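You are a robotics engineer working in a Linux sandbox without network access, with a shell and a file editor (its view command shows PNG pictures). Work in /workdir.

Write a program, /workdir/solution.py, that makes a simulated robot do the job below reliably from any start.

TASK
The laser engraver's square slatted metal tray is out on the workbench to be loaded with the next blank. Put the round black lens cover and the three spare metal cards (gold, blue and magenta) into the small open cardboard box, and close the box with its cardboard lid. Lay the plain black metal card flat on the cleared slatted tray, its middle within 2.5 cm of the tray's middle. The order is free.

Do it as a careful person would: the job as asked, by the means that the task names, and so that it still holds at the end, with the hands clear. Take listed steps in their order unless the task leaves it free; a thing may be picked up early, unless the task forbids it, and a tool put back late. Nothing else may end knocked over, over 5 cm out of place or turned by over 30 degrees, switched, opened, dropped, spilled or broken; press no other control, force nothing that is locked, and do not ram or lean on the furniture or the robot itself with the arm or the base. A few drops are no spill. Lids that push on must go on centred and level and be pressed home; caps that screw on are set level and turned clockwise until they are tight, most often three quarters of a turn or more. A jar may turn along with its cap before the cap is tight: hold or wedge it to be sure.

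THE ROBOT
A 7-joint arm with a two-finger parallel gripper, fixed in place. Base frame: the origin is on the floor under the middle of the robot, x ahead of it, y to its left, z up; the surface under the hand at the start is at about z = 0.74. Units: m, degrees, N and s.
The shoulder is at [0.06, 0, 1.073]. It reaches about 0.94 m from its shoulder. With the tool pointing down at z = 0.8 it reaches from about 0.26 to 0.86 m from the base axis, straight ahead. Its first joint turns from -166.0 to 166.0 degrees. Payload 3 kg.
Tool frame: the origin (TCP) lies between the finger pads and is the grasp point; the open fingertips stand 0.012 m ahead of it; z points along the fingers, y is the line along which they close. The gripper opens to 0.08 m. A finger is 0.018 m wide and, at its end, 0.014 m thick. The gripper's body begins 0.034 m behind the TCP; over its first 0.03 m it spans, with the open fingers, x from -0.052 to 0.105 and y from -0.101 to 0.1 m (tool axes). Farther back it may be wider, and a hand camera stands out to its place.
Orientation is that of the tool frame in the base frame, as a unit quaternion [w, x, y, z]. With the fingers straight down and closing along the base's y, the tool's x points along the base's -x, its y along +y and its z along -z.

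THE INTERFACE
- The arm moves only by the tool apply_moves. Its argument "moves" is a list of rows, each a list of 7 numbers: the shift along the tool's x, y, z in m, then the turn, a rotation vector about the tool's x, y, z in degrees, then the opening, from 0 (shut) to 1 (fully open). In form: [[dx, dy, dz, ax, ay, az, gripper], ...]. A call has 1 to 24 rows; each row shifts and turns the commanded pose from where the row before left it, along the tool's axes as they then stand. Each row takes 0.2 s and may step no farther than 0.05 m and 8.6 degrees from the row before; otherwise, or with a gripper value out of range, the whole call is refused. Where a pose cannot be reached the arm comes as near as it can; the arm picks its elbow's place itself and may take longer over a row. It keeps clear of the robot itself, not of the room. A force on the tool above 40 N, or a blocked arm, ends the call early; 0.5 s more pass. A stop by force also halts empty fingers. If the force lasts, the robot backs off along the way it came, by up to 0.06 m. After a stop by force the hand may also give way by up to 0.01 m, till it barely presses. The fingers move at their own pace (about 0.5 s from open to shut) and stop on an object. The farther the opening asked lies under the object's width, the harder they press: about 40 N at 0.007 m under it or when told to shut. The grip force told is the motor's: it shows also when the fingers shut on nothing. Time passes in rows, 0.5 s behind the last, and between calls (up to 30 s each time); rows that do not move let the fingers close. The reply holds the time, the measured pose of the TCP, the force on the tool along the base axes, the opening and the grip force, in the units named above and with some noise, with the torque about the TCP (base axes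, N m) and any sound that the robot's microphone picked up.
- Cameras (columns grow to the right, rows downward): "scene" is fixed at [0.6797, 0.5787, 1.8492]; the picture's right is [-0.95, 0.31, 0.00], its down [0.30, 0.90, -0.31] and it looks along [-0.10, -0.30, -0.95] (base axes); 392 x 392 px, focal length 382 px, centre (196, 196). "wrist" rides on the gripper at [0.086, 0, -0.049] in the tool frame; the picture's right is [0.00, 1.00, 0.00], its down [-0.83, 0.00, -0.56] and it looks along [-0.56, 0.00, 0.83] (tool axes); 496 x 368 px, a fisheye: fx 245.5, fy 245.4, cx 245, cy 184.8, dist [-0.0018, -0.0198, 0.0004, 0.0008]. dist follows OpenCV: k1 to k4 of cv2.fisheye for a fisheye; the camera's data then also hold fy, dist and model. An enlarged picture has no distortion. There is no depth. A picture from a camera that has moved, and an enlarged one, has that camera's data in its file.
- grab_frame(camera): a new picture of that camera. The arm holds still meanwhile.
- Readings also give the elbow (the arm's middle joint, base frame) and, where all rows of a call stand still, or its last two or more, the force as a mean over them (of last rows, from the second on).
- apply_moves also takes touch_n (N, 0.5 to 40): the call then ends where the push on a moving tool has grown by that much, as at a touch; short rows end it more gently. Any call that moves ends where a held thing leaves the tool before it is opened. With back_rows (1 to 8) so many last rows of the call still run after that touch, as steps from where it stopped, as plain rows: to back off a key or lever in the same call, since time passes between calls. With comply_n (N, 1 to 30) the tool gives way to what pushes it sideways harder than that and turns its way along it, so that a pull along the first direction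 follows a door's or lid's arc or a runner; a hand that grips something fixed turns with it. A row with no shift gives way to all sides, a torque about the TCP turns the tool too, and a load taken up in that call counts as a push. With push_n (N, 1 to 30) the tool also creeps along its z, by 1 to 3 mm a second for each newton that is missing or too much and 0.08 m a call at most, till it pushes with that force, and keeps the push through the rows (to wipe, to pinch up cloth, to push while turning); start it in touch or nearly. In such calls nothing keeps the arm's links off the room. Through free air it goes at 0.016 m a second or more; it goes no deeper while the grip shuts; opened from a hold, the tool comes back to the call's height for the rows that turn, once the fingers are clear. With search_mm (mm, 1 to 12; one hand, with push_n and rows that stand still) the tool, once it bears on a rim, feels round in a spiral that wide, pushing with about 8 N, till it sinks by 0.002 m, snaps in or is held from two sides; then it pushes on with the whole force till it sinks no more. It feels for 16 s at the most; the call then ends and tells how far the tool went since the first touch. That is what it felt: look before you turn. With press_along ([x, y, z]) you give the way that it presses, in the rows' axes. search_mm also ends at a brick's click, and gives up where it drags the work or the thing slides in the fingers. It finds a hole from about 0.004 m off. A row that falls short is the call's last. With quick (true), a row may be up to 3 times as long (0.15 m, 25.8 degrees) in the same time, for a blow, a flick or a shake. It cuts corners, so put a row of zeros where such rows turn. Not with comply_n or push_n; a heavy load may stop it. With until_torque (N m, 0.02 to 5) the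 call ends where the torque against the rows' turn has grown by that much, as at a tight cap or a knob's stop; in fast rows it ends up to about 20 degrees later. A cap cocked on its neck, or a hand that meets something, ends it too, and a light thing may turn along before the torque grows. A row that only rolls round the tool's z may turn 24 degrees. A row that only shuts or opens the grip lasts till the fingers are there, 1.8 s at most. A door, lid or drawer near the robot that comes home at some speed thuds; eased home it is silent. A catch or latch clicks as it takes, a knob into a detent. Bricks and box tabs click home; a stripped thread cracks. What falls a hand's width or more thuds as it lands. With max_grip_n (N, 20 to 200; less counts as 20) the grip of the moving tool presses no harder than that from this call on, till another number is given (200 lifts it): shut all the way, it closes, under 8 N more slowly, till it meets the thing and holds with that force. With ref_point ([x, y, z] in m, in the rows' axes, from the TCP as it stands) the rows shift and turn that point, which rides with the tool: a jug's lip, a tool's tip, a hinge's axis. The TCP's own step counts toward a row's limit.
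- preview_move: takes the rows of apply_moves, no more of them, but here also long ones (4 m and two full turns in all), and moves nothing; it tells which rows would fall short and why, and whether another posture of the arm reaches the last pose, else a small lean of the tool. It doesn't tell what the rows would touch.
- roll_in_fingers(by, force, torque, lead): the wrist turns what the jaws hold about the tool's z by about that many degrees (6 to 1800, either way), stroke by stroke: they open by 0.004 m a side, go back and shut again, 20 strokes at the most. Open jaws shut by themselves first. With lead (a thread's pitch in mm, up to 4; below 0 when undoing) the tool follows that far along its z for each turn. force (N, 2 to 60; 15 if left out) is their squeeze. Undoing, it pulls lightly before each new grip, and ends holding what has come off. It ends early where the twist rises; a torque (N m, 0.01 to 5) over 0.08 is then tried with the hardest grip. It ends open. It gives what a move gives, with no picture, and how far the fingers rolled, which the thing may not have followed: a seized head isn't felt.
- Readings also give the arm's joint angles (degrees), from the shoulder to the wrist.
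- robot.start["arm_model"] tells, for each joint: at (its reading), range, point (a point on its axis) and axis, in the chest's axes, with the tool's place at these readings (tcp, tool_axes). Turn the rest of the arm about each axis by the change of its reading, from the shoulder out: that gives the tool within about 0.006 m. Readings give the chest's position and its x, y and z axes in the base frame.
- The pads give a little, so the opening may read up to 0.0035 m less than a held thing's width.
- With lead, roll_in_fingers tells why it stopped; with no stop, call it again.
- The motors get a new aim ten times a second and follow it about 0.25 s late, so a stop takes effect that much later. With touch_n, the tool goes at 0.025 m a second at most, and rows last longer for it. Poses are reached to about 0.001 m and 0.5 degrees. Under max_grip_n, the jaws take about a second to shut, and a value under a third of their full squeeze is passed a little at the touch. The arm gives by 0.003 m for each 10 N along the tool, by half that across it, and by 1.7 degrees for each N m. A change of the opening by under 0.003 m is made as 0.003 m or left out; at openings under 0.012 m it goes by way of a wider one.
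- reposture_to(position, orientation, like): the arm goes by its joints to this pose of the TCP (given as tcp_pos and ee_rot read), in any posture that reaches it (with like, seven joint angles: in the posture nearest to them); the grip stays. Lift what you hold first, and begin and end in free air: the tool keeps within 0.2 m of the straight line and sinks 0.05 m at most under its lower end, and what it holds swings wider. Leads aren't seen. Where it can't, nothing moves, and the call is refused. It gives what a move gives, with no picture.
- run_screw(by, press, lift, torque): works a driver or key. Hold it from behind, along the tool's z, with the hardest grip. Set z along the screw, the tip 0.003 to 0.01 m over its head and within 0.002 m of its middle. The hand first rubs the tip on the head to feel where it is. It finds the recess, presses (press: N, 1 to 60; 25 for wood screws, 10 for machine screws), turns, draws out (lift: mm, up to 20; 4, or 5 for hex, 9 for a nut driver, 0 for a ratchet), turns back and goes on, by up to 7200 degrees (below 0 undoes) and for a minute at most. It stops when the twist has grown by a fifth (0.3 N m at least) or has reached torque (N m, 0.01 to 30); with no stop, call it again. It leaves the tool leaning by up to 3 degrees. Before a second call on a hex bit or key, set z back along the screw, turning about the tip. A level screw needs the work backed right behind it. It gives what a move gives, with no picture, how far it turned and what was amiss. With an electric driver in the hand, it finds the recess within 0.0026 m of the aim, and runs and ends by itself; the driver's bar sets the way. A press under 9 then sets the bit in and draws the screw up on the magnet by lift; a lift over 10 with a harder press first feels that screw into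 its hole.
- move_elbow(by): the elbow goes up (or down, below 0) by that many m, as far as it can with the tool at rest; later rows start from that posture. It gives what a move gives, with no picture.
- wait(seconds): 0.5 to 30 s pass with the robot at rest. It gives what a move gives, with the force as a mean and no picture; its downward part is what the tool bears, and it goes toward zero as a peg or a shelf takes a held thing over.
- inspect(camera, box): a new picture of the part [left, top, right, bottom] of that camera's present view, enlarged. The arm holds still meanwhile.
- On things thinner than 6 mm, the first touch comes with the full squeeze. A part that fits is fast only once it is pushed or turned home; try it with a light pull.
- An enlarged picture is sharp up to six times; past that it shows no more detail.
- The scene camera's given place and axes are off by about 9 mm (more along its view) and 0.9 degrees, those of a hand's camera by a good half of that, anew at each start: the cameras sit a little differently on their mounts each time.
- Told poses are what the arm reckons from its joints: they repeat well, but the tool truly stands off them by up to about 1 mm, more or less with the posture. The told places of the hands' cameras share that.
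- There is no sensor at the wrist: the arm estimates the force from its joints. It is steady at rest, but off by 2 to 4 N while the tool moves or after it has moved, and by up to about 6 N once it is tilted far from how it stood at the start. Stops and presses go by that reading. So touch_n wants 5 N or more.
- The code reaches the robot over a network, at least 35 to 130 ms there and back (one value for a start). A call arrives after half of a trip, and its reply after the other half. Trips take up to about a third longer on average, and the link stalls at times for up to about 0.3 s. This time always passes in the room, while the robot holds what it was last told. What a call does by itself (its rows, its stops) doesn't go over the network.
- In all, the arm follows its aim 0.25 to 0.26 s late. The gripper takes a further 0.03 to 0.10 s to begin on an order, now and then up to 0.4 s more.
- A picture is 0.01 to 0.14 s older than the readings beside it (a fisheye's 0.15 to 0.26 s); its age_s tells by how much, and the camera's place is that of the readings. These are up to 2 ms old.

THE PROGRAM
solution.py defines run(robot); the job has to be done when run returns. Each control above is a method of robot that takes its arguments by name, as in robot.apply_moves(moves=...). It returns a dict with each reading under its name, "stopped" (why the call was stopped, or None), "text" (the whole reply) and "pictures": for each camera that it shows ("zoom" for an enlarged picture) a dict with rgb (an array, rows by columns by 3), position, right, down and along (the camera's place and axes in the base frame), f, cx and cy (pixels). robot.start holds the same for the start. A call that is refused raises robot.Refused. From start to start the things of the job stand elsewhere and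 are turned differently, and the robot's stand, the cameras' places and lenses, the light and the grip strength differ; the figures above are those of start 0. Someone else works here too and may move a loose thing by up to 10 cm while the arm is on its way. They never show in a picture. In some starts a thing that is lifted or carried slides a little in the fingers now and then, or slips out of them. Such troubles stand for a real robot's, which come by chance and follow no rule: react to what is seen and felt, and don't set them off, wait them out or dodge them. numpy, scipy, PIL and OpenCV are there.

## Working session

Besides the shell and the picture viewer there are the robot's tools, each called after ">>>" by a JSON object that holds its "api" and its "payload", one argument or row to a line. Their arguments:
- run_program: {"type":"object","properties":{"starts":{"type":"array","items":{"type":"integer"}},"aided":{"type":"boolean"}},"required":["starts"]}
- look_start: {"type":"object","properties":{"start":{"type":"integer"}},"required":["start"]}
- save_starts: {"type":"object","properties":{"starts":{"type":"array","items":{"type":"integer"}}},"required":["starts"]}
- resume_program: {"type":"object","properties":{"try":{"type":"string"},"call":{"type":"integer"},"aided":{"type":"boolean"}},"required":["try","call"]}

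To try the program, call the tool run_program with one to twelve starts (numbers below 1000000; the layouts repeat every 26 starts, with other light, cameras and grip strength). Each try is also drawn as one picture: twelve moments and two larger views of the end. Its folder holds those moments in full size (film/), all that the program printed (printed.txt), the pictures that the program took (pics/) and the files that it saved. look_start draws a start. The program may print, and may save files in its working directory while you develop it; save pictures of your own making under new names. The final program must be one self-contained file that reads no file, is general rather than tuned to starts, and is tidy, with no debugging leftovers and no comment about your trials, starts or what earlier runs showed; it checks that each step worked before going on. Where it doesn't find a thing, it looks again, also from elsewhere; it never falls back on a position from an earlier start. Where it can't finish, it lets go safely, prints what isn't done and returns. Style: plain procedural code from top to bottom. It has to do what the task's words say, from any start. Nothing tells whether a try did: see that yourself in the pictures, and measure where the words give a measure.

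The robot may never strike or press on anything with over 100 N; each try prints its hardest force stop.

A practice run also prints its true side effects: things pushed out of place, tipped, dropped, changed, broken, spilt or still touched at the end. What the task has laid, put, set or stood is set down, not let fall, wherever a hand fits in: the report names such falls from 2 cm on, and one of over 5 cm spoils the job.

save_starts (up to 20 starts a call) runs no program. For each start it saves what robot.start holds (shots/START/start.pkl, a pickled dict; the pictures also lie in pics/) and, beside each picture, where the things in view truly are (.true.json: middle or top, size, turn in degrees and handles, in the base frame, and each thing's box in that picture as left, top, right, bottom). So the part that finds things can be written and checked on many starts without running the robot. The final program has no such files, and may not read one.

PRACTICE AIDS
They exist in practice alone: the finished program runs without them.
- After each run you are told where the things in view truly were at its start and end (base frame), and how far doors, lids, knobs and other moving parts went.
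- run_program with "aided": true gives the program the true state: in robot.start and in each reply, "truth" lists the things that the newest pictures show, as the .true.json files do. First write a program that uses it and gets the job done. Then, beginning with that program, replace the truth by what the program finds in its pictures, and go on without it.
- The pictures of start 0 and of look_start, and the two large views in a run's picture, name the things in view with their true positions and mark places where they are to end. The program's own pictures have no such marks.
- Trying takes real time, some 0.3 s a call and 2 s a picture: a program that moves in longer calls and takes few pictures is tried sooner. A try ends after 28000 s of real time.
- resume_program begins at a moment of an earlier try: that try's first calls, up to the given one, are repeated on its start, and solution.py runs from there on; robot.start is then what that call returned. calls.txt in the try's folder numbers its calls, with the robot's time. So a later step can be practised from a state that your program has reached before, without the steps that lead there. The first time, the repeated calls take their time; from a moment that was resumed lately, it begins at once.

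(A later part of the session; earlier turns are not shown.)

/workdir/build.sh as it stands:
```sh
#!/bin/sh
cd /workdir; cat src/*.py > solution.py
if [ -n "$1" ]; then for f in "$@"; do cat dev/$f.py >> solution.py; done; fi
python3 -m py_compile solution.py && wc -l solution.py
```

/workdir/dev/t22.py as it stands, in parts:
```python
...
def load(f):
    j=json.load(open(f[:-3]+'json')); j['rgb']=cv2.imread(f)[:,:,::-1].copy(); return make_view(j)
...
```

```bash
cd /workdir && head -60 runs/044_start64/log.txt | cut -c1-200; ls runs/044_start64; ls runs/044_start64/film
```

```text
  0.0  free_hand []
  0.0  survey []
 26.5  spot lid [0.9302 (622,-122,0) 0] 0.20
 26.5  fit_standing [lid [V V V V V] (622,-122,0) 0] -> [(633,-122,0) -0.3875 1]
 26.5  bench_edge [[V V V] R] -> [0.08966 0.5]
 29.4  spot tray [0.7628 (625,145,0) 0] 0.22
 29.4  ERR tray (-5,-5) 0.0
 29.4  free_hand []
 29.4  stow [magenta card]
 32.4   spot box [0.7414 (869,-83,0) 84] 0.21
 32.4   fit_standing [box [V] (869,-83,0) 84] -> [(867,-82,0) 83.56 1]
 32.4   ERR box (1,1) 0.6
 32.4   shove [(802,-75,0) 173.6 0.763 (786,-73,0)]
 39.1    feel_down [0.763] -> 0.7629
 45.0   spot box [0.7727 (849,-140,0) 84] 0.33
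 45.0   fit_standing [box [V] (849,-140,0) 84] -> [(844,-137,0) 84.58 1]
 46.9   spot box [0.7635 (847,-137,0) 84] 0.36
 46.9   fit_standing [box [V] (847,-137,0) 84] -> [(844,-137,0) 84.63 1]
 46.9   ERR box (-0,1) 0.6
 46.9   spot magenta card [2.435e-18 (829,-99,0) 178] 0.00
 46.9   pick [magenta card]
 49.6    spot magenta card [0.9611 (708,29,0) 32] 0.00
 49.6    ERR magenta card (0,-0) 0.0
 49.6    plan_grasp [magenta card (708,29,0) 32 V] -> [(0,0,0) (708,29,0) 32]
 57.6    feel_down [0.736] -> 0.7395
 61.0    grip 0.0533 10.6
 67.8   LAID [([0.711, -0.025, 0.749], 15)]
 67.8  stow RAISED Trouble('DROPPED')
 67.8  free_hand []
 67.8  stow [magenta card]
 69.7   spot box [0.7526 (850,-138,0) 84] 0.36
 69.7   fit_standing [box [V] (850,-138,0) 84] -> [(845,-137,0) 84.56 1]
 69.7   ERR box (1,1) 0.6
 69.7   clear_rim [magenta card (845,-137,0) -5.443 V] -> False
 69.7   spot magenta card [6.922e-17 (854,-149,0) 8] 0.00
 69.7   pick [magenta card]
 72.3    spot magenta card [0.892 (715,-26,0) 8] 0.00
 72.3    ERR magenta card (4,-1) -1.0
 72.3    plan_grasp [magenta card (715,-26,0) 8 V] -> [(0,0,0) (726,-24,0) 8]
 80.3    feel_down [0.736] -> 0.7396
 83.9    grip 0.0511 0.8
 89.5    spot magenta card [0.8792 (715,-29,0) 8] 0.00
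 89.5    ERR magenta card (4,-1) 0.0
 89.5    plan_grasp [magenta card (715,-29,0) 8 V] -> [(0,0,0) (734,-26,0) 8]
 97.3    feel_down [0.736] -> 0.7397
100.7    grip 0.0511 5.4
102.4  stow RAISED Trouble('the magenta card slipped from the fingers')
102.4  free_hand []
105.8  stow [magenta card]
107.6   spot box [0.7604 (846,-137,0) 84] 0.35
107.6   fit_standing [box [V] (846,-137,0) 84] -> [(844,-137,0) 84.6 1]
107.6   ERR box (0,1) 0.6
107.6   clear_rim [magenta card (844,-137,0) -5.401 V] -> False
107.6   spot magenta card [9.211e-17 (822,-93,0) 86] 0.00
107.6   pick [magenta card]
110.1    spot magenta card [0.8908 (714,-30,0) 8] 0.00
110.1    ERR magenta card (4,-1) 0.0
110.1    plan_grasp [magenta card (714,-30,0) 8 V] -> [(0,0,0) (726,-29,0) 8]
117.9    feel_down [0.736] -> 0.7396
121.4    grip 0.0518 2.0
calls.txt
film
film.png
log.txt
pics
printed.txt
shots.pkl
solution.py
00_0s.png
01_23s.png
02_47s.png
03_70s.png
04_91s.png
05_116s.png
06_152s.png
07_189s.png
08_235s.png
09_292s.png
10_366s.png
11_438s.png
```

```bash
cd /workdir && sed -n 25,60p runs/044_start64/calls.txt | cut -c1-260; ls runs/044_start64/pics | head -40; python3 - <<'E'
import pickle
SH=pickle.load(open('runs/044_start64/shots.pkl','rb'))
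for s in SH[:20]:
    T=s['truth'] or []
    print(round(s['clock'],1),[(t['name'][:10],t['centre'],t['yaw']) for t in T if 'small' in t['name']])
E
```

```text
25 37.1 s apply_moves
26 39.1 s apply_moves
27 40.0 s apply_moves
28 41.2 s apply_moves
29 41.9 s apply_moves
30 42.9 s apply_moves
31 43.6 s apply_moves
32 45.0 s apply_moves
33 45.0 s grab_frame
34 46.9 s apply_moves
35 46.9 s grab_frame
36 49.6 s apply_moves
37 49.6 s grab_frame
38 51.7 s apply_moves
39 52.8 s apply_moves
40 55.8 s apply_moves
41 57.6 s apply_moves
42 58.9 s apply_moves
43 59.7 s apply_moves
44 61.0 s apply_moves
45 62.2 s apply_moves
46 64.0 s apply_moves
47 65.3 s apply_moves
48 66.3 s apply_moves
49 67.8 s apply_moves
50 67.9 s grab_frame
51 69.7 s apply_moves
52 69.7 s grab_frame
53 72.3 s apply_moves
54 72.3 s grab_frame
55 74.2 s apply_moves
56 75.1 s apply_moves
57 78.1 s apply_moves
58 80.3 s apply_moves
59 81.8 s apply_moves
60 82.5 s apply_moves
000_scene.json
000_scene.png
000_wrist.json
000_wrist.png
002_wrist.json
002_wrist.png
003_scene.json
003_scene.png
005_wrist.json
005_wrist.png
007_wrist.json
007_wrist.png
008_scene.json
008_scene.png
011_wrist.json
011_wrist.png
013_wrist.json
013_wrist.png
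015_wrist.json
015_wrist.png
018_wrist.json
018_wrist.png
020_wrist.json
020_wrist.png
023_wrist.json
023_wrist.png
025_wrist.json
025_wrist.png
038_wrist.json
038_wrist.png
041_wrist.json
041_wrist.png
043_wrist.json
043_wrist.png
059_wrist.json
059_wrist.png
062_wrist.json
062_wrist.png
064_wrist.json
064_wrist.png
2.2 [('small mail', [0.866, -0.083, 0.757], 83.0)]
2.2 [('small mail', [0.866, -0.083, 0.757], 83.0)]
4.6 [('small mail', [0.866, -0.083, 0.757], 83.0)]
7.2 [('small mail', [0.866, -0.083, 0.757], 83.0)]
7.2 [('small mail', [0.866, -0.083, 0.757], 83.0)]
16.3 [('small mail', [0.866, -0.083, 0.757], 83.0)]
18.4 [('small mail', [0.866, -0.083, 0.757], 83.0)]
20.4 [('small mail', [0.866, -0.083, 0.757], 83.0)]
23.5 [('small mail', [0.866, -0.083, 0.757], 83.0)]
26.5 [('small mail', [0.866, -0.083, 0.757], 83.0)]
29.4 [('small mail', [0.866, -0.083, 0.757], 83.0)]
32.4 [('small mail', [0.866, -0.083, 0.757], 83.0)]
45.0 [('small mail', [0.844, -0.138, 0.757], 84.0)]
46.9 [('small mail', [0.844, -0.138, 0.757], 84.0)]
49.6 [('small mail', [0.844, -0.138, 0.757], 84.0)]
67.8 [('small mail', [0.844, -0.138, 0.757], 84.0)]
69.7 [('small mail', [0.844, -0.138, 0.757], 84.0)]
72.3 [('small mail', [0.844, -0.138, 0.757], 84.0)]
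89.5 [('small mail', [0.844, -0.138, 0.757], 84.0)]
107.6 [('small mail', [0.844, -0.138, 0.757], 84.0)]
```

```bash
cd /workdir && python3 - <<'E'
import pickle
SH=pickle.load(open('runs/044_start64/shots.pkl','rb'))
last=None
for s in SH:
    T=s['truth'] or []
    r=[(t['centre'],t['yaw']) for t in T if 'small' in t['name']]
    if r and r!=last: print(round(s['clock'],1),r); last=r
E
tail -40 runs/044_start64/log.txt | cut -c1-200; cat runs/044_start64/printed.txt
```

```text
2.2 [([0.866, -0.083, 0.757], 83.0)]
45.0 [([0.844, -0.138, 0.757], 84.0)]
240.0 [([0.845, -0.135, 0.757], 84.0)]
322.7 [([0.845, -0.136, 0.757], 84.0)]
371.9  stow [gold card]
375.5   spot box [0.7149 (838,-135,0) 84] 0.38
375.5   fit_standing [box [V] (838,-135,0) 84] -> [(845,-135,0) 84.6 1]
375.5   ERR box (-0,1) 0.6
375.5   clear_rim [gold card (845,-135,0) -5.4 V] -> False
375.5   spot gold card [0.08459 (890,-114,0) 100] 0.03
375.5   pick [gold card]
379.8    spot gold card [0.9568 (591,449,0) 24] 0.51
379.8    ERR gold card (-1,-0) 0.0
379.8    plan_grasp [gold card (591,449,0) 24 V] -> [(0,0,0) (591,449,0) 24]
387.8    feel_down [0.736] -> 0.7395
391.6    grip 0.0533 10.7
401.6   LAID [([0.616, -0.067, 0.756], 0)]
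401.6  stow RAISED Trouble('DROPPED')
401.6  free_hand []
401.6  stow [gold card]
403.8   spot box [0.7002 (839,-134,0) 84] 0.38
403.8   fit_standing [box [V] (839,-134,0) 84] -> [(845,-134,0) 84.57 1]
403.8   ERR box (0,2) 0.6
403.8   clear_rim [gold card (845,-134,0) -5.426 V] -> False
403.8   spot gold card [0.07876 (892,-116,0) 52] 0.02
403.8   pick [gold card]
406.7    spot gold card [0.896 (616,-66,0) 172] 0.00
406.7    ERR gold card (0,1) 1.0
406.7    plan_grasp [gold card (616,-66,0) 172 V] -> [(0,0,0) (616,-66,0) -8]
414.2    feel_down [0.752] -> 0.7555
417.6    grip 0.0533 11.6
422.0   card_has_tilted [] -> False
423.6   fit_standing [box [V] (845,-134,0) -5.426] -> [(845,-135,0) -5.337 1]
429.1   feel_down [0.74] -> 0.7448
432.6  free_hand []
432.6  stow [gold card]
435.0   spot box [0.723 (836,-134,0) 84] 0.39
435.0   fit_standing [box [V] (836,-134,0) 84] -> [(843,-135,0) 84.59 1]
435.0   ERR box (-2,1) 0.6
435.0   spot gold card [0.8615 (833,-133,0) 176] 0.00
437.6  spot lid [0.9549 (635,-107,0) 6] 0.27
437.6  fit_standing [lid [V] (635,-107,0) 6] -> [(638,-107,0) 5.294 1]
437.6  ERR lid (-0,1) 0.3
437.6  mount (-2,7,-7,-5,7,-2)
Trying again: DROPPED
Trying again: the magenta card slipped from the fingers
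Trying again: the arm stopped in row 3: the held thing left the tool; the commanded pose is now the measured one
RESULT magenta card True in 213 s, lid moved 17
Trying again: the arm stopped in row 3: the held thing left the tool; the commanded pose is now the measured one
Trying again: DROPPED
RESULT blue card True in 83 s, lid moved 1
Trying again: the arm stopped in row 6: the held thing left the tool; the commanded pose is now the measured one
Trying again: DROPPED
RESULT gold card True in 112 s, lid moved 1
```

View /workdir/runs/044_start64/film.png

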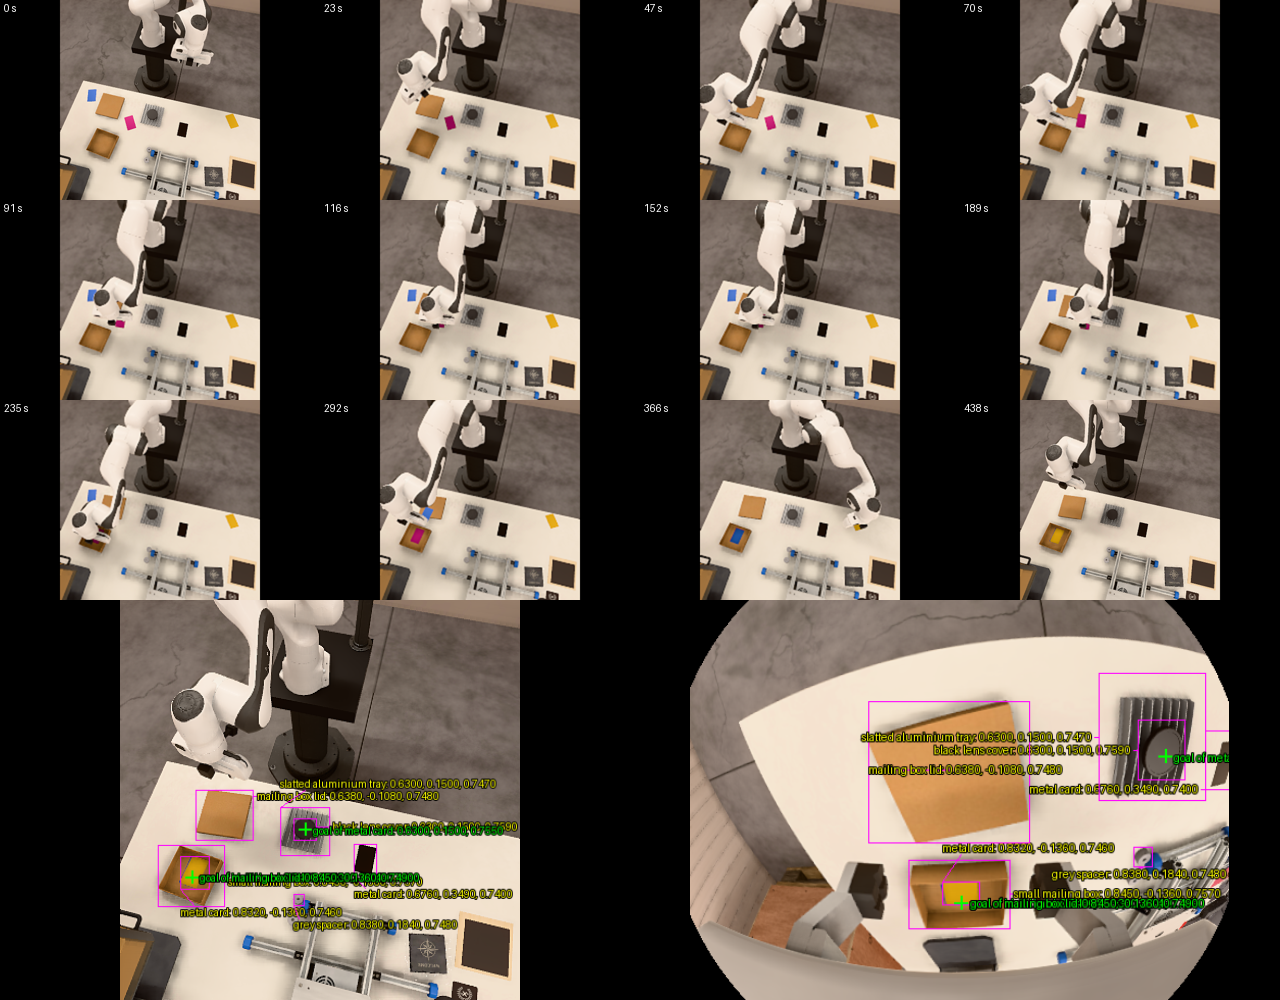

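```bash
cd /workdir && sed -n 18,33p runs/044_start64/calls.txt && cat > solution.py <<'E'
def run(robot):
    r = robot.grab_frame(camera='scene')
    print(r['tcp_pos'], [(t['centre'], t['yaw']) for t in r['truth'] if 'small' in t['name']])
E
```

```text
18 26.6 s grab_frame
19 29.4 s apply_moves
20 29.5 s grab_frame
21 32.4 s apply_moves
22 32.4 s grab_frame
23 34.0 s apply_moves
24 35.0 s apply_moves
25 37.1 s apply_moves
26 39.1 s apply_moves
27 40.0 s apply_moves
28 41.2 s apply_moves
29 41.9 s apply_moves
30 42.9 s apply_moves
31 43.6 s apply_moves
32 45.0 s apply_moves
33 45.0 s grab_frame
```

>>> {"api": "resume_program", "payload": {
  "try": "044_start64",
  "call": 24,
  "aided": true
}}

```text
start 64: the program crashed; ended at 35 s after 1 calls; force stops 0; side effects: none; picture: runs/045_start64/film.png
truly, at the start (base frame, m): black lens cover middle [0.63, 0.15, 0.759], turned -90.0 degrees; small mailing box middle [0.866, -0.083, 0.757], turned 83.0 degrees; metal card middle [0.552, 0.633, 0.74], turned 119.0 degrees; metal card middle [0.708, 0.029, 0.74], turned 122.0 degrees; metal card middle [0.59, -0.266, 0.74], turned -73.0 degrees; mailing box lid middle [0.633, -0.123, 0.748], turned 89.0 degrees; metal card middle [0.676, 0.349, 0.74], turned -90.0 degrees; slatted laser bed top [0.63, 0.15, 0.755], turned -89.0 degrees; slatted aluminium tray middle [0.63, 0.15, 0.747], turned -90.0 degrees
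truly, at the end (base frame, m): black lens cover middle [0.63, 0.15, 0.759], turned -90.0 degrees; small mailing box middle [0.861, -0.141, 0.757], turned 83.0 degrees; metal card middle [0.552, 0.633, 0.74], turned 119.0 degrees; metal card middle [0.708, 0.029, 0.74], turned 122.0 degrees; metal card middle [0.59, -0.266, 0.74], turned -73.0 degrees; mailing box lid middle [0.633, -0.123, 0.748], turned 89.0 degrees; metal card middle [0.676, 0.349, 0.74], turned -90.0 degrees; slatted laser bed top [0.63, 0.15, 0.755], turned -89.0 degrees; grey spacer middle [0.838, 0.184, 0.748], turned -90.0 degrees; grey spacer middle [0.897, 0.184, 0.748], turned -90.0 degrees; slatted aluminium tray middle [0.63, 0.15, 0.747], turned -90.0 degrees; amber laser shield middle [1.072, -0.175, 1.06], slid to 0.165 (shut 0.0, open 0.165); laser engraver middle [1.135, -0.143, 0.92], turned -90.0 degrees
truly, parts that move: amber laser shield slides from 0 (shut) to 165 (open) mm: 165 at the start, 165 to 165 on the way, 165 at the end
Traceback (most recent call last):
  File "solution.py", line 3, in run
    print(r['tcp_pos'], [(t['centre'], t['yaw']) for t in r['truth'] if 'small' in t['name']])
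          ~^^^^^^^^^^^
KeyError: 'tcp_pos'
```

```bash
cd /workdir && cat > solution.py <<'E'
def run(robot):
    robot.wait(seconds=0.5)
E
```

```text
(no output)
```

>>> {"api": "resume_program", "payload": {
  "try": "044_start64",
  "call": 33,
  "aided": true
}}

```text
start 64: the program ran to its end; ended at 46 s after 1 calls; force stops 0; side effects: none; picture: runs/046_start64/film.png
truly, at the start (base frame, m): black lens cover middle [0.63, 0.15, 0.759], turned -90.0 degrees; small mailing box middle [0.866, -0.083, 0.757], turned 83.0 degrees; metal card middle [0.552, 0.633, 0.74], turned 119.0 degrees; metal card middle [0.708, 0.029, 0.74], turned 122.0 degrees; metal card middle [0.59, -0.266, 0.74], turned -73.0 degrees; mailing box lid middle [0.633, -0.123, 0.748], turned 89.0 degrees; metal card middle [0.676, 0.349, 0.74], turned -90.0 degrees; slatted laser bed top [0.63, 0.15, 0.755], turned -89.0 degrees; slatted aluminium tray middle [0.63, 0.15, 0.747], turned -90.0 degrees
truly, at the end (base frame, m): black lens cover middle [0.63, 0.15, 0.759], turned -90.0 degrees; small mailing box middle [0.844, -0.138, 0.757], turned 84.0 degrees; metal card middle [0.552, 0.633, 0.74], turned 119.0 degrees; metal card middle [0.708, 0.029, 0.74], turned 122.0 degrees; metal card middle [0.59, -0.266, 0.74], turned -73.0 degrees; mailing box lid middle [0.633, -0.123, 0.748], turned 89.0 degrees; metal card middle [0.676, 0.349, 0.74], turned -90.0 degrees; slatted laser bed top [0.63, 0.15, 0.755], turned -89.0 degrees; amber laser shield middle [1.072, -0.175, 1.06], slid to 0.165 (shut 0.0, open 0.165); grey spacer middle [0.838, 0.184, 0.748], turned -90.0 degrees; slatted aluminium tray middle [0.63, 0.15, 0.747], turned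 -90.0 degrees; grey spacer middle [0.897, 0.184, 0.748], turned -90.0 degrees; laser engraver middle [1.135, -0.143, 0.92], turned -90.0 degrees
truly, parts that move: amber laser shield slides from 0 (shut) to 165 (open) mm: 165 at the start, 165 to 165 on the way, 165 at the end
```

```bash
cd /workdir && ./build.sh debug
```

```text
1247 solution.py
```

>>> {"api": "run_program", "payload": {
  "starts": [64,17,12,16,0,38,43,69],
  "aided": true
}}

```text
start 64: the program ran to its end; ended at 388 s after 273 calls; force stops 0; side effects: none; picture: runs/047_start64/film.png
truly, at the start (base frame, m): black lens cover middle [0.63, 0.15, 0.759], turned -90.0 degrees; small mailing box middle [0.866, -0.083, 0.757], turned 83.0 degrees; metal card middle [0.552, 0.633, 0.74], turned 119.0 degrees; metal card middle [0.708, 0.029, 0.74], turned 122.0 degrees; metal card middle [0.59, -0.266, 0.74], turned -73.0 degrees; mailing box lid middle [0.633, -0.123, 0.748], turned 89.0 degrees; metal card middle [0.676, 0.349, 0.74], turned -90.0 degrees; slatted laser bed top [0.63, 0.15, 0.755], turned -89.0 degrees; slatted aluminium tray middle [0.63, 0.15, 0.747], turned -90.0 degrees
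truly, at the end (base frame, m): small mailing box middle [0.854, -0.085, 0.757], turned 84.0 degrees; mailing box lid middle [0.854, -0.086, 0.771], turned 84.0 degrees; metal card middle [0.625, 0.145, 0.755], turned -90.0 degrees; slatted laser bed top [0.63, 0.15, 0.755], turned -89.0 degrees; slatted aluminium tray middle [0.63, 0.15, 0.747], turned -90.0 degrees
truly, parts that move: amber laser shield slides from 0 (shut) to 165 (open) mm: 165 at the start, 165 to 165 on the way, 165 at the end; laser stop button slides from 0 (shut) to 5 (open) mm: 0 at the start, 0 to 0 on the way, 0 at the end; material dial turns from -50 (shut) to 50 (open) degrees: -50 at the start, -50 to -50 on the way, -50 at the end
Trying again: the box is not where it was
Done.

start 17: the program ran to its end; ended at 406 s after 274 calls; force stops 0; side effects: none; picture: runs/047_start17/film.png
truly, at the start (base frame, m): black lens cover middle [0.41, 0.552, 0.759], turned -45.0 degrees; small mailing box middle [0.803, 0.389, 0.757], turned 39.0 degrees; metal card middle [0.063, 0.776, 0.74], turned 123.0 degrees; metal card middle [0.465, 0.451, 0.74], turned -35.0 degrees; metal card middle [0.6, 0.323, 0.74], turned 108.0 degrees; mailing box lid middle [0.679, 0.203, 0.748], turned 139.0 degrees; metal card middle [0.33, 0.629, 0.74], turned -45.0 degrees; slatted laser bed top [0.41, 0.552, 0.755], turned -44.0 degrees; slatted aluminium tray middle [0.41, 0.552, 0.747], turned -45.0 degrees
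truly, at the end (base frame, m): small mailing box middle [0.803, 0.386, 0.757], turned 39.0 degrees; mailing box lid middle [0.804, 0.387, 0.771], turned 129.0 degrees; metal card middle [0.405, 0.55, 0.755], turned -44.0 degrees; slatted laser bed top [0.41, 0.552, 0.755], turned -44.0 degrees; slatted aluminium tray middle [0.41, 0.552, 0.747], turned -45.0 degrees
truly, parts that move: amber laser shield slides from 0 (shut) to 165 (open) mm: 165 at the start, 165 to 165 on the way, 165 at the end
Done.

start 12: the program ran to its end; ended at 367 s after 259 calls; force stops 1, the hardest at 40 N; side effects: none; picture: runs/047_start12/film.png
truly, at the start (base frame, m): black lens cover middle [0.63, 0.15, 0.759], turned -90.0 degrees; small mailing box middle [0.866, -0.083, 0.757], turned 83.0 degrees; metal card middle [0.552, 0.633, 0.74], turned 119.0 degrees; metal card middle [0.708, 0.029, 0.74], turned 122.0 degrees; metal card middle [0.59, -0.266, 0.74], turned -73.0 degrees; mailing box lid middle [0.633, -0.123, 0.748], turned 89.0 degrees; metal card middle [0.676, 0.349, 0.74], turned -90.0 degrees; slatted laser bed top [0.63, 0.15, 0.755], turned -89.0 degrees; slatted aluminium tray middle [0.63, 0.15, 0.747], turned -90.0 degrees
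truly, at the end (base frame, m): small mailing box middle [0.854, -0.083, 0.757], turned 83.0 degrees; mailing box lid middle [0.854, -0.083, 0.771], turned 83.0 degrees; metal card middle [0.624, 0.151, 0.755], turned -90.0 degrees; slatted laser bed top [0.63, 0.15, 0.755], turned -89.0 degrees; slatted aluminium tray middle [0.63, 0.15, 0.747], turned -90.0 degrees
truly, parts that move: amber laser shield slides from 0 (shut) to 165 (open) mm: 165 at the start, 165 to 165 on the way, 165 at the end; laser stop button slides from 0 (shut) to 5 (open) mm: 0 at the start, 0 to 0 on the way, 0 at the end; material dial turns from -50 (shut) to 50 (open) degrees: -50 at the start, -50 to -50 on the way, -50 at the end
Done.

start 16: the program ran to its end; ended at 537 s after 362 calls; force stops 0; side effects: none; picture: runs/047_start16/film.png
truly, at the start (base frame, m): black lens cover middle [0.375, 0.587, 0.759], turned -45.0 degrees; small mailing box middle [0.679, 0.58, 0.757], turned -68.0 degrees; metal card middle [0.131, 0.706, 0.74], turned 25.0 degrees; metal card middle [0.475, 0.385, 0.74], turned 121.0 degrees; metal card middle [0.569, 0.335, 0.74], turned -40.0 degrees; mailing box lid middle [0.742, 0.389, 0.748], turned -45.0 degrees; metal card middle [0.295, 0.83, 0.74], turned -45.0 degrees; slatted laser bed top [0.375, 0.587, 0.755], turned -44.0 degrees
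truly, at the end (base frame, m): small mailing box middle [0.675, 0.577, 0.757], turned -68.0 degrees; mailing box lid middle [0.676, 0.578, 0.771], turned 22.0 degrees; metal card middle [0.372, 0.587, 0.755], turned -44.0 degrees; slatted laser bed top [0.376, 0.587, 0.755], turned -44.0 degrees; slatted aluminium tray middle [0.376, 0.587, 0.747], turned -45.0 degrees
truly, parts that move: amber laser shield slides from 0 (shut) to 165 (open) mm: 165 at the start, 165 to 165 on the way, 165 at the end
Trying again: the arm stopped in row 4: the held thing left the tool; the commanded pose is now the measured one
Trying again: the arm stopped in row 3: the held thing left the tool; the commanded pose is now the measured one
Trying again: the arm stopped in row 3: the held thing left the tool; the commanded pose is now the measured one
Trying again: the arm stopped in row 6: the held thing left the tool; the commanded pose is now the measured one
Done.

start 0: the program ran to its end; ended at 383 s after 258 calls; force stops 0; side effects: none; picture: runs/047_start0/film.png
truly, at the start (base frame, m): black lens cover middle [0.53, 0.25, 0.759], turned -90.0 degrees; small mailing box middle [0.808, 0.074, 0.757], turned -166.0 degrees; metal card middle [0.452, 0.706, 0.74], turned 173.0 degrees; metal card middle [0.569, 0.099, 0.74], turned -66.0 degrees; metal card middle [0.447, -0.142, 0.74], turned 75.0 degrees; mailing box lid middle [0.596, -0.115, 0.748], turned -64.0 degrees; metal card middle [0.565, 0.522, 0.74], turned -90.0 degrees; slatted laser bed top [0.53, 0.25, 0.755], turned -89.0 degrees; slatted aluminium tray middle [0.53, 0.25, 0.747], turned -90.0 degrees
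truly, at the end (base frame, m): small mailing box middle [0.812, 0.071, 0.757], turned -166.0 degrees; mailing box lid middle [0.812, 0.071, 0.771], turned -76.0 degrees; metal card middle [0.525, 0.249, 0.755], turned -90.0 degrees; slatted laser bed top [0.53, 0.25, 0.755], turned -89.0 degrees; slatted aluminium tray middle [0.53, 0.25, 0.747], turned -90.0 degrees; grey spacer middle [0.738, 0.284, 0.748], turned -90.0 degrees
truly, parts that move: amber laser shield slides from 0 (shut) to 165 (open) mm: 165 at the start, 165 to 165 on the way, 165 at the end; laser stop button slides from 0 (shut) to 5 (open) mm: 0 at the start, 0 to 0 on the way, 0 at the end; material dial turns from -50 (shut) to 50 (open) degrees: -50 at the start, -50 to -50 on the way, -50 at the end
Done.

start 38: the program ran to its end; ended at 401 s after 282 calls; force stops 0; side effects: none; picture: runs/047_start38/film.png
truly, at the start (base frame, m): black lens cover middle [0.63, 0.15, 0.759], turned -90.0 degrees; small mailing box middle [0.866, -0.083, 0.757], turned 83.0 degrees; metal card middle [0.552, 0.633, 0.74], turned 119.0 degrees; metal card middle [0.708, 0.029, 0.74], turned 122.0 degrees; metal card middle [0.59, -0.266, 0.74], turned -73.0 degrees; mailing box lid middle [0.633, -0.123, 0.748], turned 89.0 degrees; metal card middle [0.676, 0.349, 0.74], turned -90.0 degrees; slatted laser bed top [0.63, 0.15, 0.755], turned -89.0 degrees
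truly, at the end (base frame, m): small mailing box middle [0.866, -0.09, 0.757], turned 83.0 degrees; mailing box lid middle [0.866, -0.09, 0.771], turned 83.0 degrees; metal card middle [0.625, 0.147, 0.755], turned -90.0 degrees; slatted laser bed top [0.63, 0.15, 0.755], turned -89.0 degrees; slatted aluminium tray middle [0.63, 0.15, 0.747], turned -90.0 degrees
truly, parts that move: amber laser shield slides from 0 (shut) to 165 (open) mm: 165 at the start, 165 to 165 on the way, 165 at the end; laser stop button slides from 0 (shut) to 5 (open) mm: 0 at the start, 0 to 0 on the way, 0 at the end; material dial turns from -50 (shut) to 50 (open) degrees: -50 at the start, -50 to -50 on the way, -50 at the end
Done.

start 43: the program ran to its end; ended at 548 s after 376 calls; force stops 0; side effects: none; picture: runs/047_start43/film.png
truly, at the start (base frame, m): black lens cover middle [0.41, 0.552, 0.759], turned -45.0 degrees; small mailing box middle [0.803, 0.389, 0.757], turned 39.0 degrees; metal card middle [0.063, 0.776, 0.74], turned 123.0 degrees; metal card middle [0.465, 0.451, 0.74], turned -35.0 degrees; metal card middle [0.6, 0.323, 0.74], turned 108.0 degrees; mailing box lid middle [0.679, 0.203, 0.748], turned 139.0 degrees; metal card middle [0.33, 0.629, 0.74], turned -45.0 degrees; slatted laser bed top [0.41, 0.552, 0.755], turned -44.0 degrees
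truly, at the end (base frame, m): small mailing box middle [0.808, 0.385, 0.757], turned 38.0 degrees; mailing box lid middle [0.81, 0.385, 0.771], turned 128.0 degrees; metal card middle [0.409, 0.543, 0.755], turned -46.0 degrees; slatted laser bed top [0.41, 0.552, 0.755], turned -45.0 degrees; slatted aluminium tray middle [0.41, 0.552, 0.747], turned -45.0 degrees
truly, parts that move: amber laser shield slides from 0 (shut) to 165 (open) mm: 165 at the start, 165 to 165 on the way, 165 at the end
Trying again: the arm stopped in row 6: the held thing left the tool; the commanded pose is now the measured one
Trying again: the arm stopped in row 7: the held thing left the tool; the commanded pose is now the measured one
Trying again: the arm stopped in row 11: the held thing left the tool; the commanded pose is now the measured one
Trying again: the arm stopped in row 3: the held thing left the tool; the commanded pose is now the measured one
Trying again: the arm stopped in row 12: the held thing left the tool; the commanded pose is now the measured one
Done.

start 69: the program ran to its end; ended at 426 s after 294 calls; force stops 0; side effects: none; picture: runs/047_start69/film.png
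truly, at the start (base frame, m): black lens cover middle [0.41, 0.552, 0.759], turned -45.0 degrees; small mailing box middle [0.803, 0.389, 0.757], turned 39.0 degrees; metal card middle [0.063, 0.776, 0.74], turned 123.0 degrees; metal card middle [0.465, 0.451, 0.74], turned -35.0 degrees; metal card middle [0.6, 0.323, 0.74], turned 108.0 degrees; mailing box lid middle [0.679, 0.203, 0.748], turned 139.0 degrees; metal card middle [0.33, 0.629, 0.74], turned -45.0 degrees; slatted laser bed top [0.41, 0.552, 0.755], turned -44.0 degrees
truly, at the end (base frame, m): small mailing box middle [0.804, 0.385, 0.757], turned 39.0 degrees; mailing box lid middle [0.805, 0.385, 0.771], turned 129.0 degrees; metal card middle [0.411, 0.545, 0.755], turned -46.0 degrees; slatted laser bed top [0.41, 0.552, 0.755], turned -44.0 degrees; slatted aluminium tray middle [0.41, 0.552, 0.747], turned -45.0 degrees
truly, parts that move: amber laser shield slides from 0 (shut) to 165 (open) mm: 165 at the start, 165 to 165 on the way, 165 at the end
Trying again: the arm stopped in row 5: the held thing left the tool; the commanded pose is now the measured one
Done.
```

```bash
cd /workdir && python3 - <<'E'
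import pickle
for st in (64,38,12):
  SH=pickle.load(open('runs/047_start%d/shots.pkl'%st,'rb'))
  last=None
  print(st)
  for s in SH:
    T=s['truth'] or []
    r=[(t['centre'],t['yaw']) for t in T if 'small' in t['name']]
    if r and r!=last: print(round(s['clock'],1),r); last=r
E
sed -n 8,50p runs/047_start64/log.txt | cut -c1-170; python3 dev/sum.py 047; grep -h STOP runs/047_start12/log.txt
```

```text
64
2.2 [([0.866, -0.083, 0.757], 83.0)]
44.9 [([0.851, -0.081, 0.757], 84.0)]
101.1 [([0.892, -0.086, 0.757], 84.0)]
133.3 [([0.851, -0.08, 0.757], 84.0)]
350.8 [([0.845, -0.084, 0.757], 84.0)]
371.0 [([0.852, -0.085, 0.757], 84.0)]
38
3.4 [([0.866, -0.083, 0.757], 83.0)]
46.0 [([0.849, -0.081, 0.757], 83.0)]
208.4 [([0.85, -0.081, 0.757], 83.0)]
314.4 [([0.843, -0.087, 0.757], 82.0)]
335.5 [([0.849, -0.087, 0.757], 83.0)]
361.2 [([0.855, -0.089, 0.757], 83.0)]
385.7 [([0.865, -0.09, 0.757], 83.0)]
12
2.4 [([0.866, -0.083, 0.757], 83.0)]
44.4 [([0.85, -0.081, 0.757], 84.0)]
94.2 [([0.851, -0.078, 0.757], 83.0)]
331.2 [([0.844, -0.082, 0.757], 83.0)]
351.6 [([0.852, -0.083, 0.757], 83.0)]
 29.3  ERR tray (-5,-5) 0.0
 29.3  free_hand []
 29.3  stow [magenta card]
 32.2   spot box [0.7402 (869,-83,0) 84] 0.21
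 32.2   fit_standing [box [V] (869,-83,0) 84] -> [(866,-82,0) 83.6 1]
 32.2   ERR box (0,1) 0.6
 32.2   shove [(801,-74,0) 173.6 0.763 (786,-73,0)]
 39.0    feel_down [0.763] -> 0.7635
 44.9   spot box [0.7676 (854,-80,0) 84] 0.24
 44.9   fit_standing [box [V] (854,-80,0) 84] -> [(851,-80,0) 84 1]
 44.9   ERR box (0,1) 0.0
 44.9   spot magenta card [6.05e-17 (862,-32,0) 124] 0.00
 44.9   pick [magenta card]
 47.7    spot magenta card [0.9505 (708,30,0) 32] 0.00
 47.7    ERR magenta card (0,1) 0.0
 47.7    plan_grasp [magenta card (708,30,0) 32 V] -> [(0,0,0) (708,30,0) 32]
 55.9    feel_down [0.736] -> 0.7395
 59.5    grip 0.0533 10.6
 64.1   card_has_tilted [] -> False
 65.8   fit_standing [box [V] (851,-80,0) -5.995] -> [(851,-80,0) -5.96 1]
 71.4   feel_down [0.74] -> 0.7433
 74.6  free_hand []
 74.6  stow [magenta card]
 77.1   spot box [0.7106 (844,-80,0) 84] 0.28
 77.1   fit_standing [box [V] (844,-80,0) 84] -> [(850,-80,0) 84.07 1]
 77.1   ERR box (-1,1) 0.1
 77.1   spot magenta card [0.905 (838,-79,0) 174] 0.00
 77.1  free_hand []
 77.1  stow [blue card]
 79.0   spot box [0.7086 (844,-79,0) 84] 0.30
 79.0   fit_standing [box [V] (844,-79,0) 84] -> [(851,-80,0) 84.07 1]
 79.0   ERR box (-0,1) 0.1
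 79.0   spot blue card [0 (714,-216,0) 0] 0.00
 79.0   pick [blue card]
 82.1    spot blue card [0.956 (590,-265,0) 16] 0.00
 82.1    ERR blue card (0,1) -1.0
 82.1    plan_grasp [blue card (590,-265,0) 16 V] -> [(0,0,0) (610,-260,0) 16]
 90.5    feel_down [0.736] -> 0.7399
 93.9    grip 0.0533 11.1
 99.4   card_has_tilted [] -> False
101.1   fit_standing [box [V] (851,-80,0) -5.931] -> [(915,-90,0) -9.182 0.1132]
101.1  stow RAISED Trouble('the box is not where it was')
101.1  free_hand []
0 c-1 sk35 |held f10 l1 z802 y0 t27 |rel f10 l1 z776 y-1 t5 |draw f0 l0 z771 y0 t0 H ['-0.0008'] shoves 1 drags 3 misses 0
12 c-1 sk29 |held f10 l1 z803 y0 t27 |rel f9 l0 z777 y0 t5 |draw f1 l0 z771 y0 t0 H ['-0.0002'] shoves 2 drags 1 misses 1
16 c1 sk-23 |held f9 l-1 z803 y0 t27 |rel f11 l-0 z776 y0 t5 |draw f1 l1 z771 y0 t0 H ['0.0004'] shoves 4 drags 3 misses 0
17 c-1 sk20 |held f10 l-0 z804 y0 t28 |rel f10 l-0 z776 y-1 t5 |draw f1 l-1 z771 y0 t0 H ['-0.0001'] shoves 4 drags 2 misses 0
38 c-1 sk29 |held f11 l0 z802 y1 t26 |rel f12 l-1 z776 y0 t6 |draw f3 l-1 z777 y0 t5 |draw f2 l-1 z777 y0 t5 |draw f1 l0 z771 y0 t0 H ['0.008', '0.0082', '0.0017'] shoves 2 drags 1 misses 0
43 c-1 sk20 |held f9 l0 z803 y0 t27 |rel f11 l-1 z776 y0 t6 |draw f1 l-1 z771 y0 t0 H ['0.0006'] shoves 4 drags 2 misses 1
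64 c-1 sk44 |held f10 l-1 z803 y0 t27 |rel f9 l-0 z776 y0 t5 |draw f1 l0 z771 y0 t0 H ['-0.0006'] shoves 2 drags 1 misses 0
69 c-1 sk21 |held f9 l0 z803 y0 t27 |rel f11 l-0 z776 y0 t6 |draw f1 l-1 z771 y0 t0 H ['0.0003'] shoves 4 drags 2 misses 0
 57.7    STOP stopped in row 1: the force on the tool passed its limit at 40 N (the readings are from after the stop); the commanded pose is now the measured one (709,28,752)
```

```bash
cd /workdir && python3 - <<'E'
import pickle,glob,numpy as np
for f in sorted(glob.glob('runs/0[2-4]*/shots.pkl')):
  try: SH=pickle.load(open(f,'rb'))
  except Exception as e: continue
  P=[(s['clock'],t['centre']) for s in SH for t in (s.get('truth') or []) if 'small' in t['name']]
  if not P:
    P=[(s['clock'],s['seen']['box'][0]) for s in SH if 'seen' in s and 'box' in s['seen'] and s['clock']>33]
    tag='est'
  else: tag='true'
  if not P: continue
  d=np.linalg.norm(np.subtract(P[-1][1],P[0][1])[:2])
  if d>0.04: print(f,tag,round(d,3),round(P[-1][0]))
E
tail -2 runs/044_start64/calls.txt
```

```text
runs/023_start16/shots.pkl true 0.062 430
runs/026_start16/shots.pkl true 0.057 528
runs/028_start17/shots.pkl true 0.044 336
runs/028_start18/shots.pkl true 0.094 448
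runs/030_start23/shots.pkl true 0.058 448
runs/030_start3/shots.pkl true 0.072 286
runs/030_start6/shots.pkl true 0.182 304
runs/032_start16/shots.pkl true 0.06 502
runs/033_start1044/shots.pkl true 0.15 408
runs/033_start1045/shots.pkl true 0.044 465
runs/034_start1052/shots.pkl true 0.068 464
runs/034_start1056/shots.pkl true 0.061 428
runs/034_start1057/shots.pkl true 0.042 516
runs/037_start1082/shots.pkl true 0.063 362
runs/037_start1083/shots.pkl true 0.043 389
runs/041_start2018/shots.pkl true 0.061 511
runs/041_start2019/shots.pkl true 0.045 692
runs/042_start2003/shots.pkl true 0.049 1248
runs/043_start2012/shots.pkl true 0.106 1121
runs/043_start2019/shots.pkl true 0.045 966
runs/044_start17/shots.pkl true 0.043 481
runs/044_start43/shots.pkl true 0.046 313
runs/044_start64/shots.pkl true 0.057 438
runs/044_start69/shots.pkl true 0.042 389
runs/047_start16/shots.pkl true 0.061 510
runs/047_start17/shots.pkl true 0.043 377
runs/047_start43/shots.pkl true 0.041 520
runs/047_start69/shots.pkl true 0.043 397
317 437.6 s apply_moves
318 437.6 s grab_frame
```

```bash
cd /workdir && cat > solution.py <<'E'
def run(robot):
    robot.wait(seconds=0.5)
E
tail -1 runs/037_start1082/calls.txt; tail -1 runs/028_start18/calls.txt
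```

```text
281 408.8 s apply_moves
310 461.2 s apply_moves
```

>>> {"api": "resume_program", "payload": {
  "try": "044_start64",
  "call": 318,
  "aided": true
}}

```text
start 64: the program ran to its end; ended at 441 s after 1 calls; force stops 0; side effects: metal card was let fall 3 cm into its place; picture: runs/048_start64/film.png
truly, at the start (base frame, m): black lens cover middle [0.63, 0.15, 0.759], turned -90.0 degrees; small mailing box middle [0.866, -0.083, 0.757], turned 83.0 degrees; metal card middle [0.552, 0.633, 0.74], turned 119.0 degrees; metal card middle [0.708, 0.029, 0.74], turned 122.0 degrees; metal card middle [0.59, -0.266, 0.74], turned -73.0 degrees; mailing box lid middle [0.633, -0.123, 0.748], turned 89.0 degrees; metal card middle [0.676, 0.349, 0.74], turned -90.0 degrees; slatted laser bed top [0.63, 0.15, 0.755], turned -89.0 degrees; slatted aluminium tray middle [0.63, 0.15, 0.747], turned -90.0 degrees
truly, at the end (base frame, m): black lens cover middle [0.63, 0.15, 0.759], turned -90.0 degrees; small mailing box middle [0.844, -0.138, 0.757], turned 84.0 degrees; metal card middle [0.622, -0.048, 0.756], turned 83.0 degrees; metal card middle [0.83, -0.136, 0.744], turned 85.0 degrees; metal card middle [0.592, -0.267, 0.74], turned -74.0 degrees; mailing box lid middle [0.639, -0.105, 0.748], turned 95.0 degrees; metal card middle [0.676, 0.349, 0.74], turned -90.0 degrees; slatted laser bed top [0.63, 0.15, 0.755], turned -89.0 degrees
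truly, parts that move: amber laser shield slides from 0 (shut) to 165 (open) mm: 165 at the start, 165 to 165 on the way, 165 at the end
```

```bash
cd /workdir && ./build.sh && cp solution.py /tmp/solution_049.py && rm -rf /tmp/src_049 && cp -r src /tmp/src_049 && python3 -m pyflakes solution.py 2>&1 | head; awk 'length>120' solution.py | wc -l; grep -n "open(\|truth\|pickle" solution.py
```

```text
1165 solution.py
python3.13: No module named pyflakes
0
```

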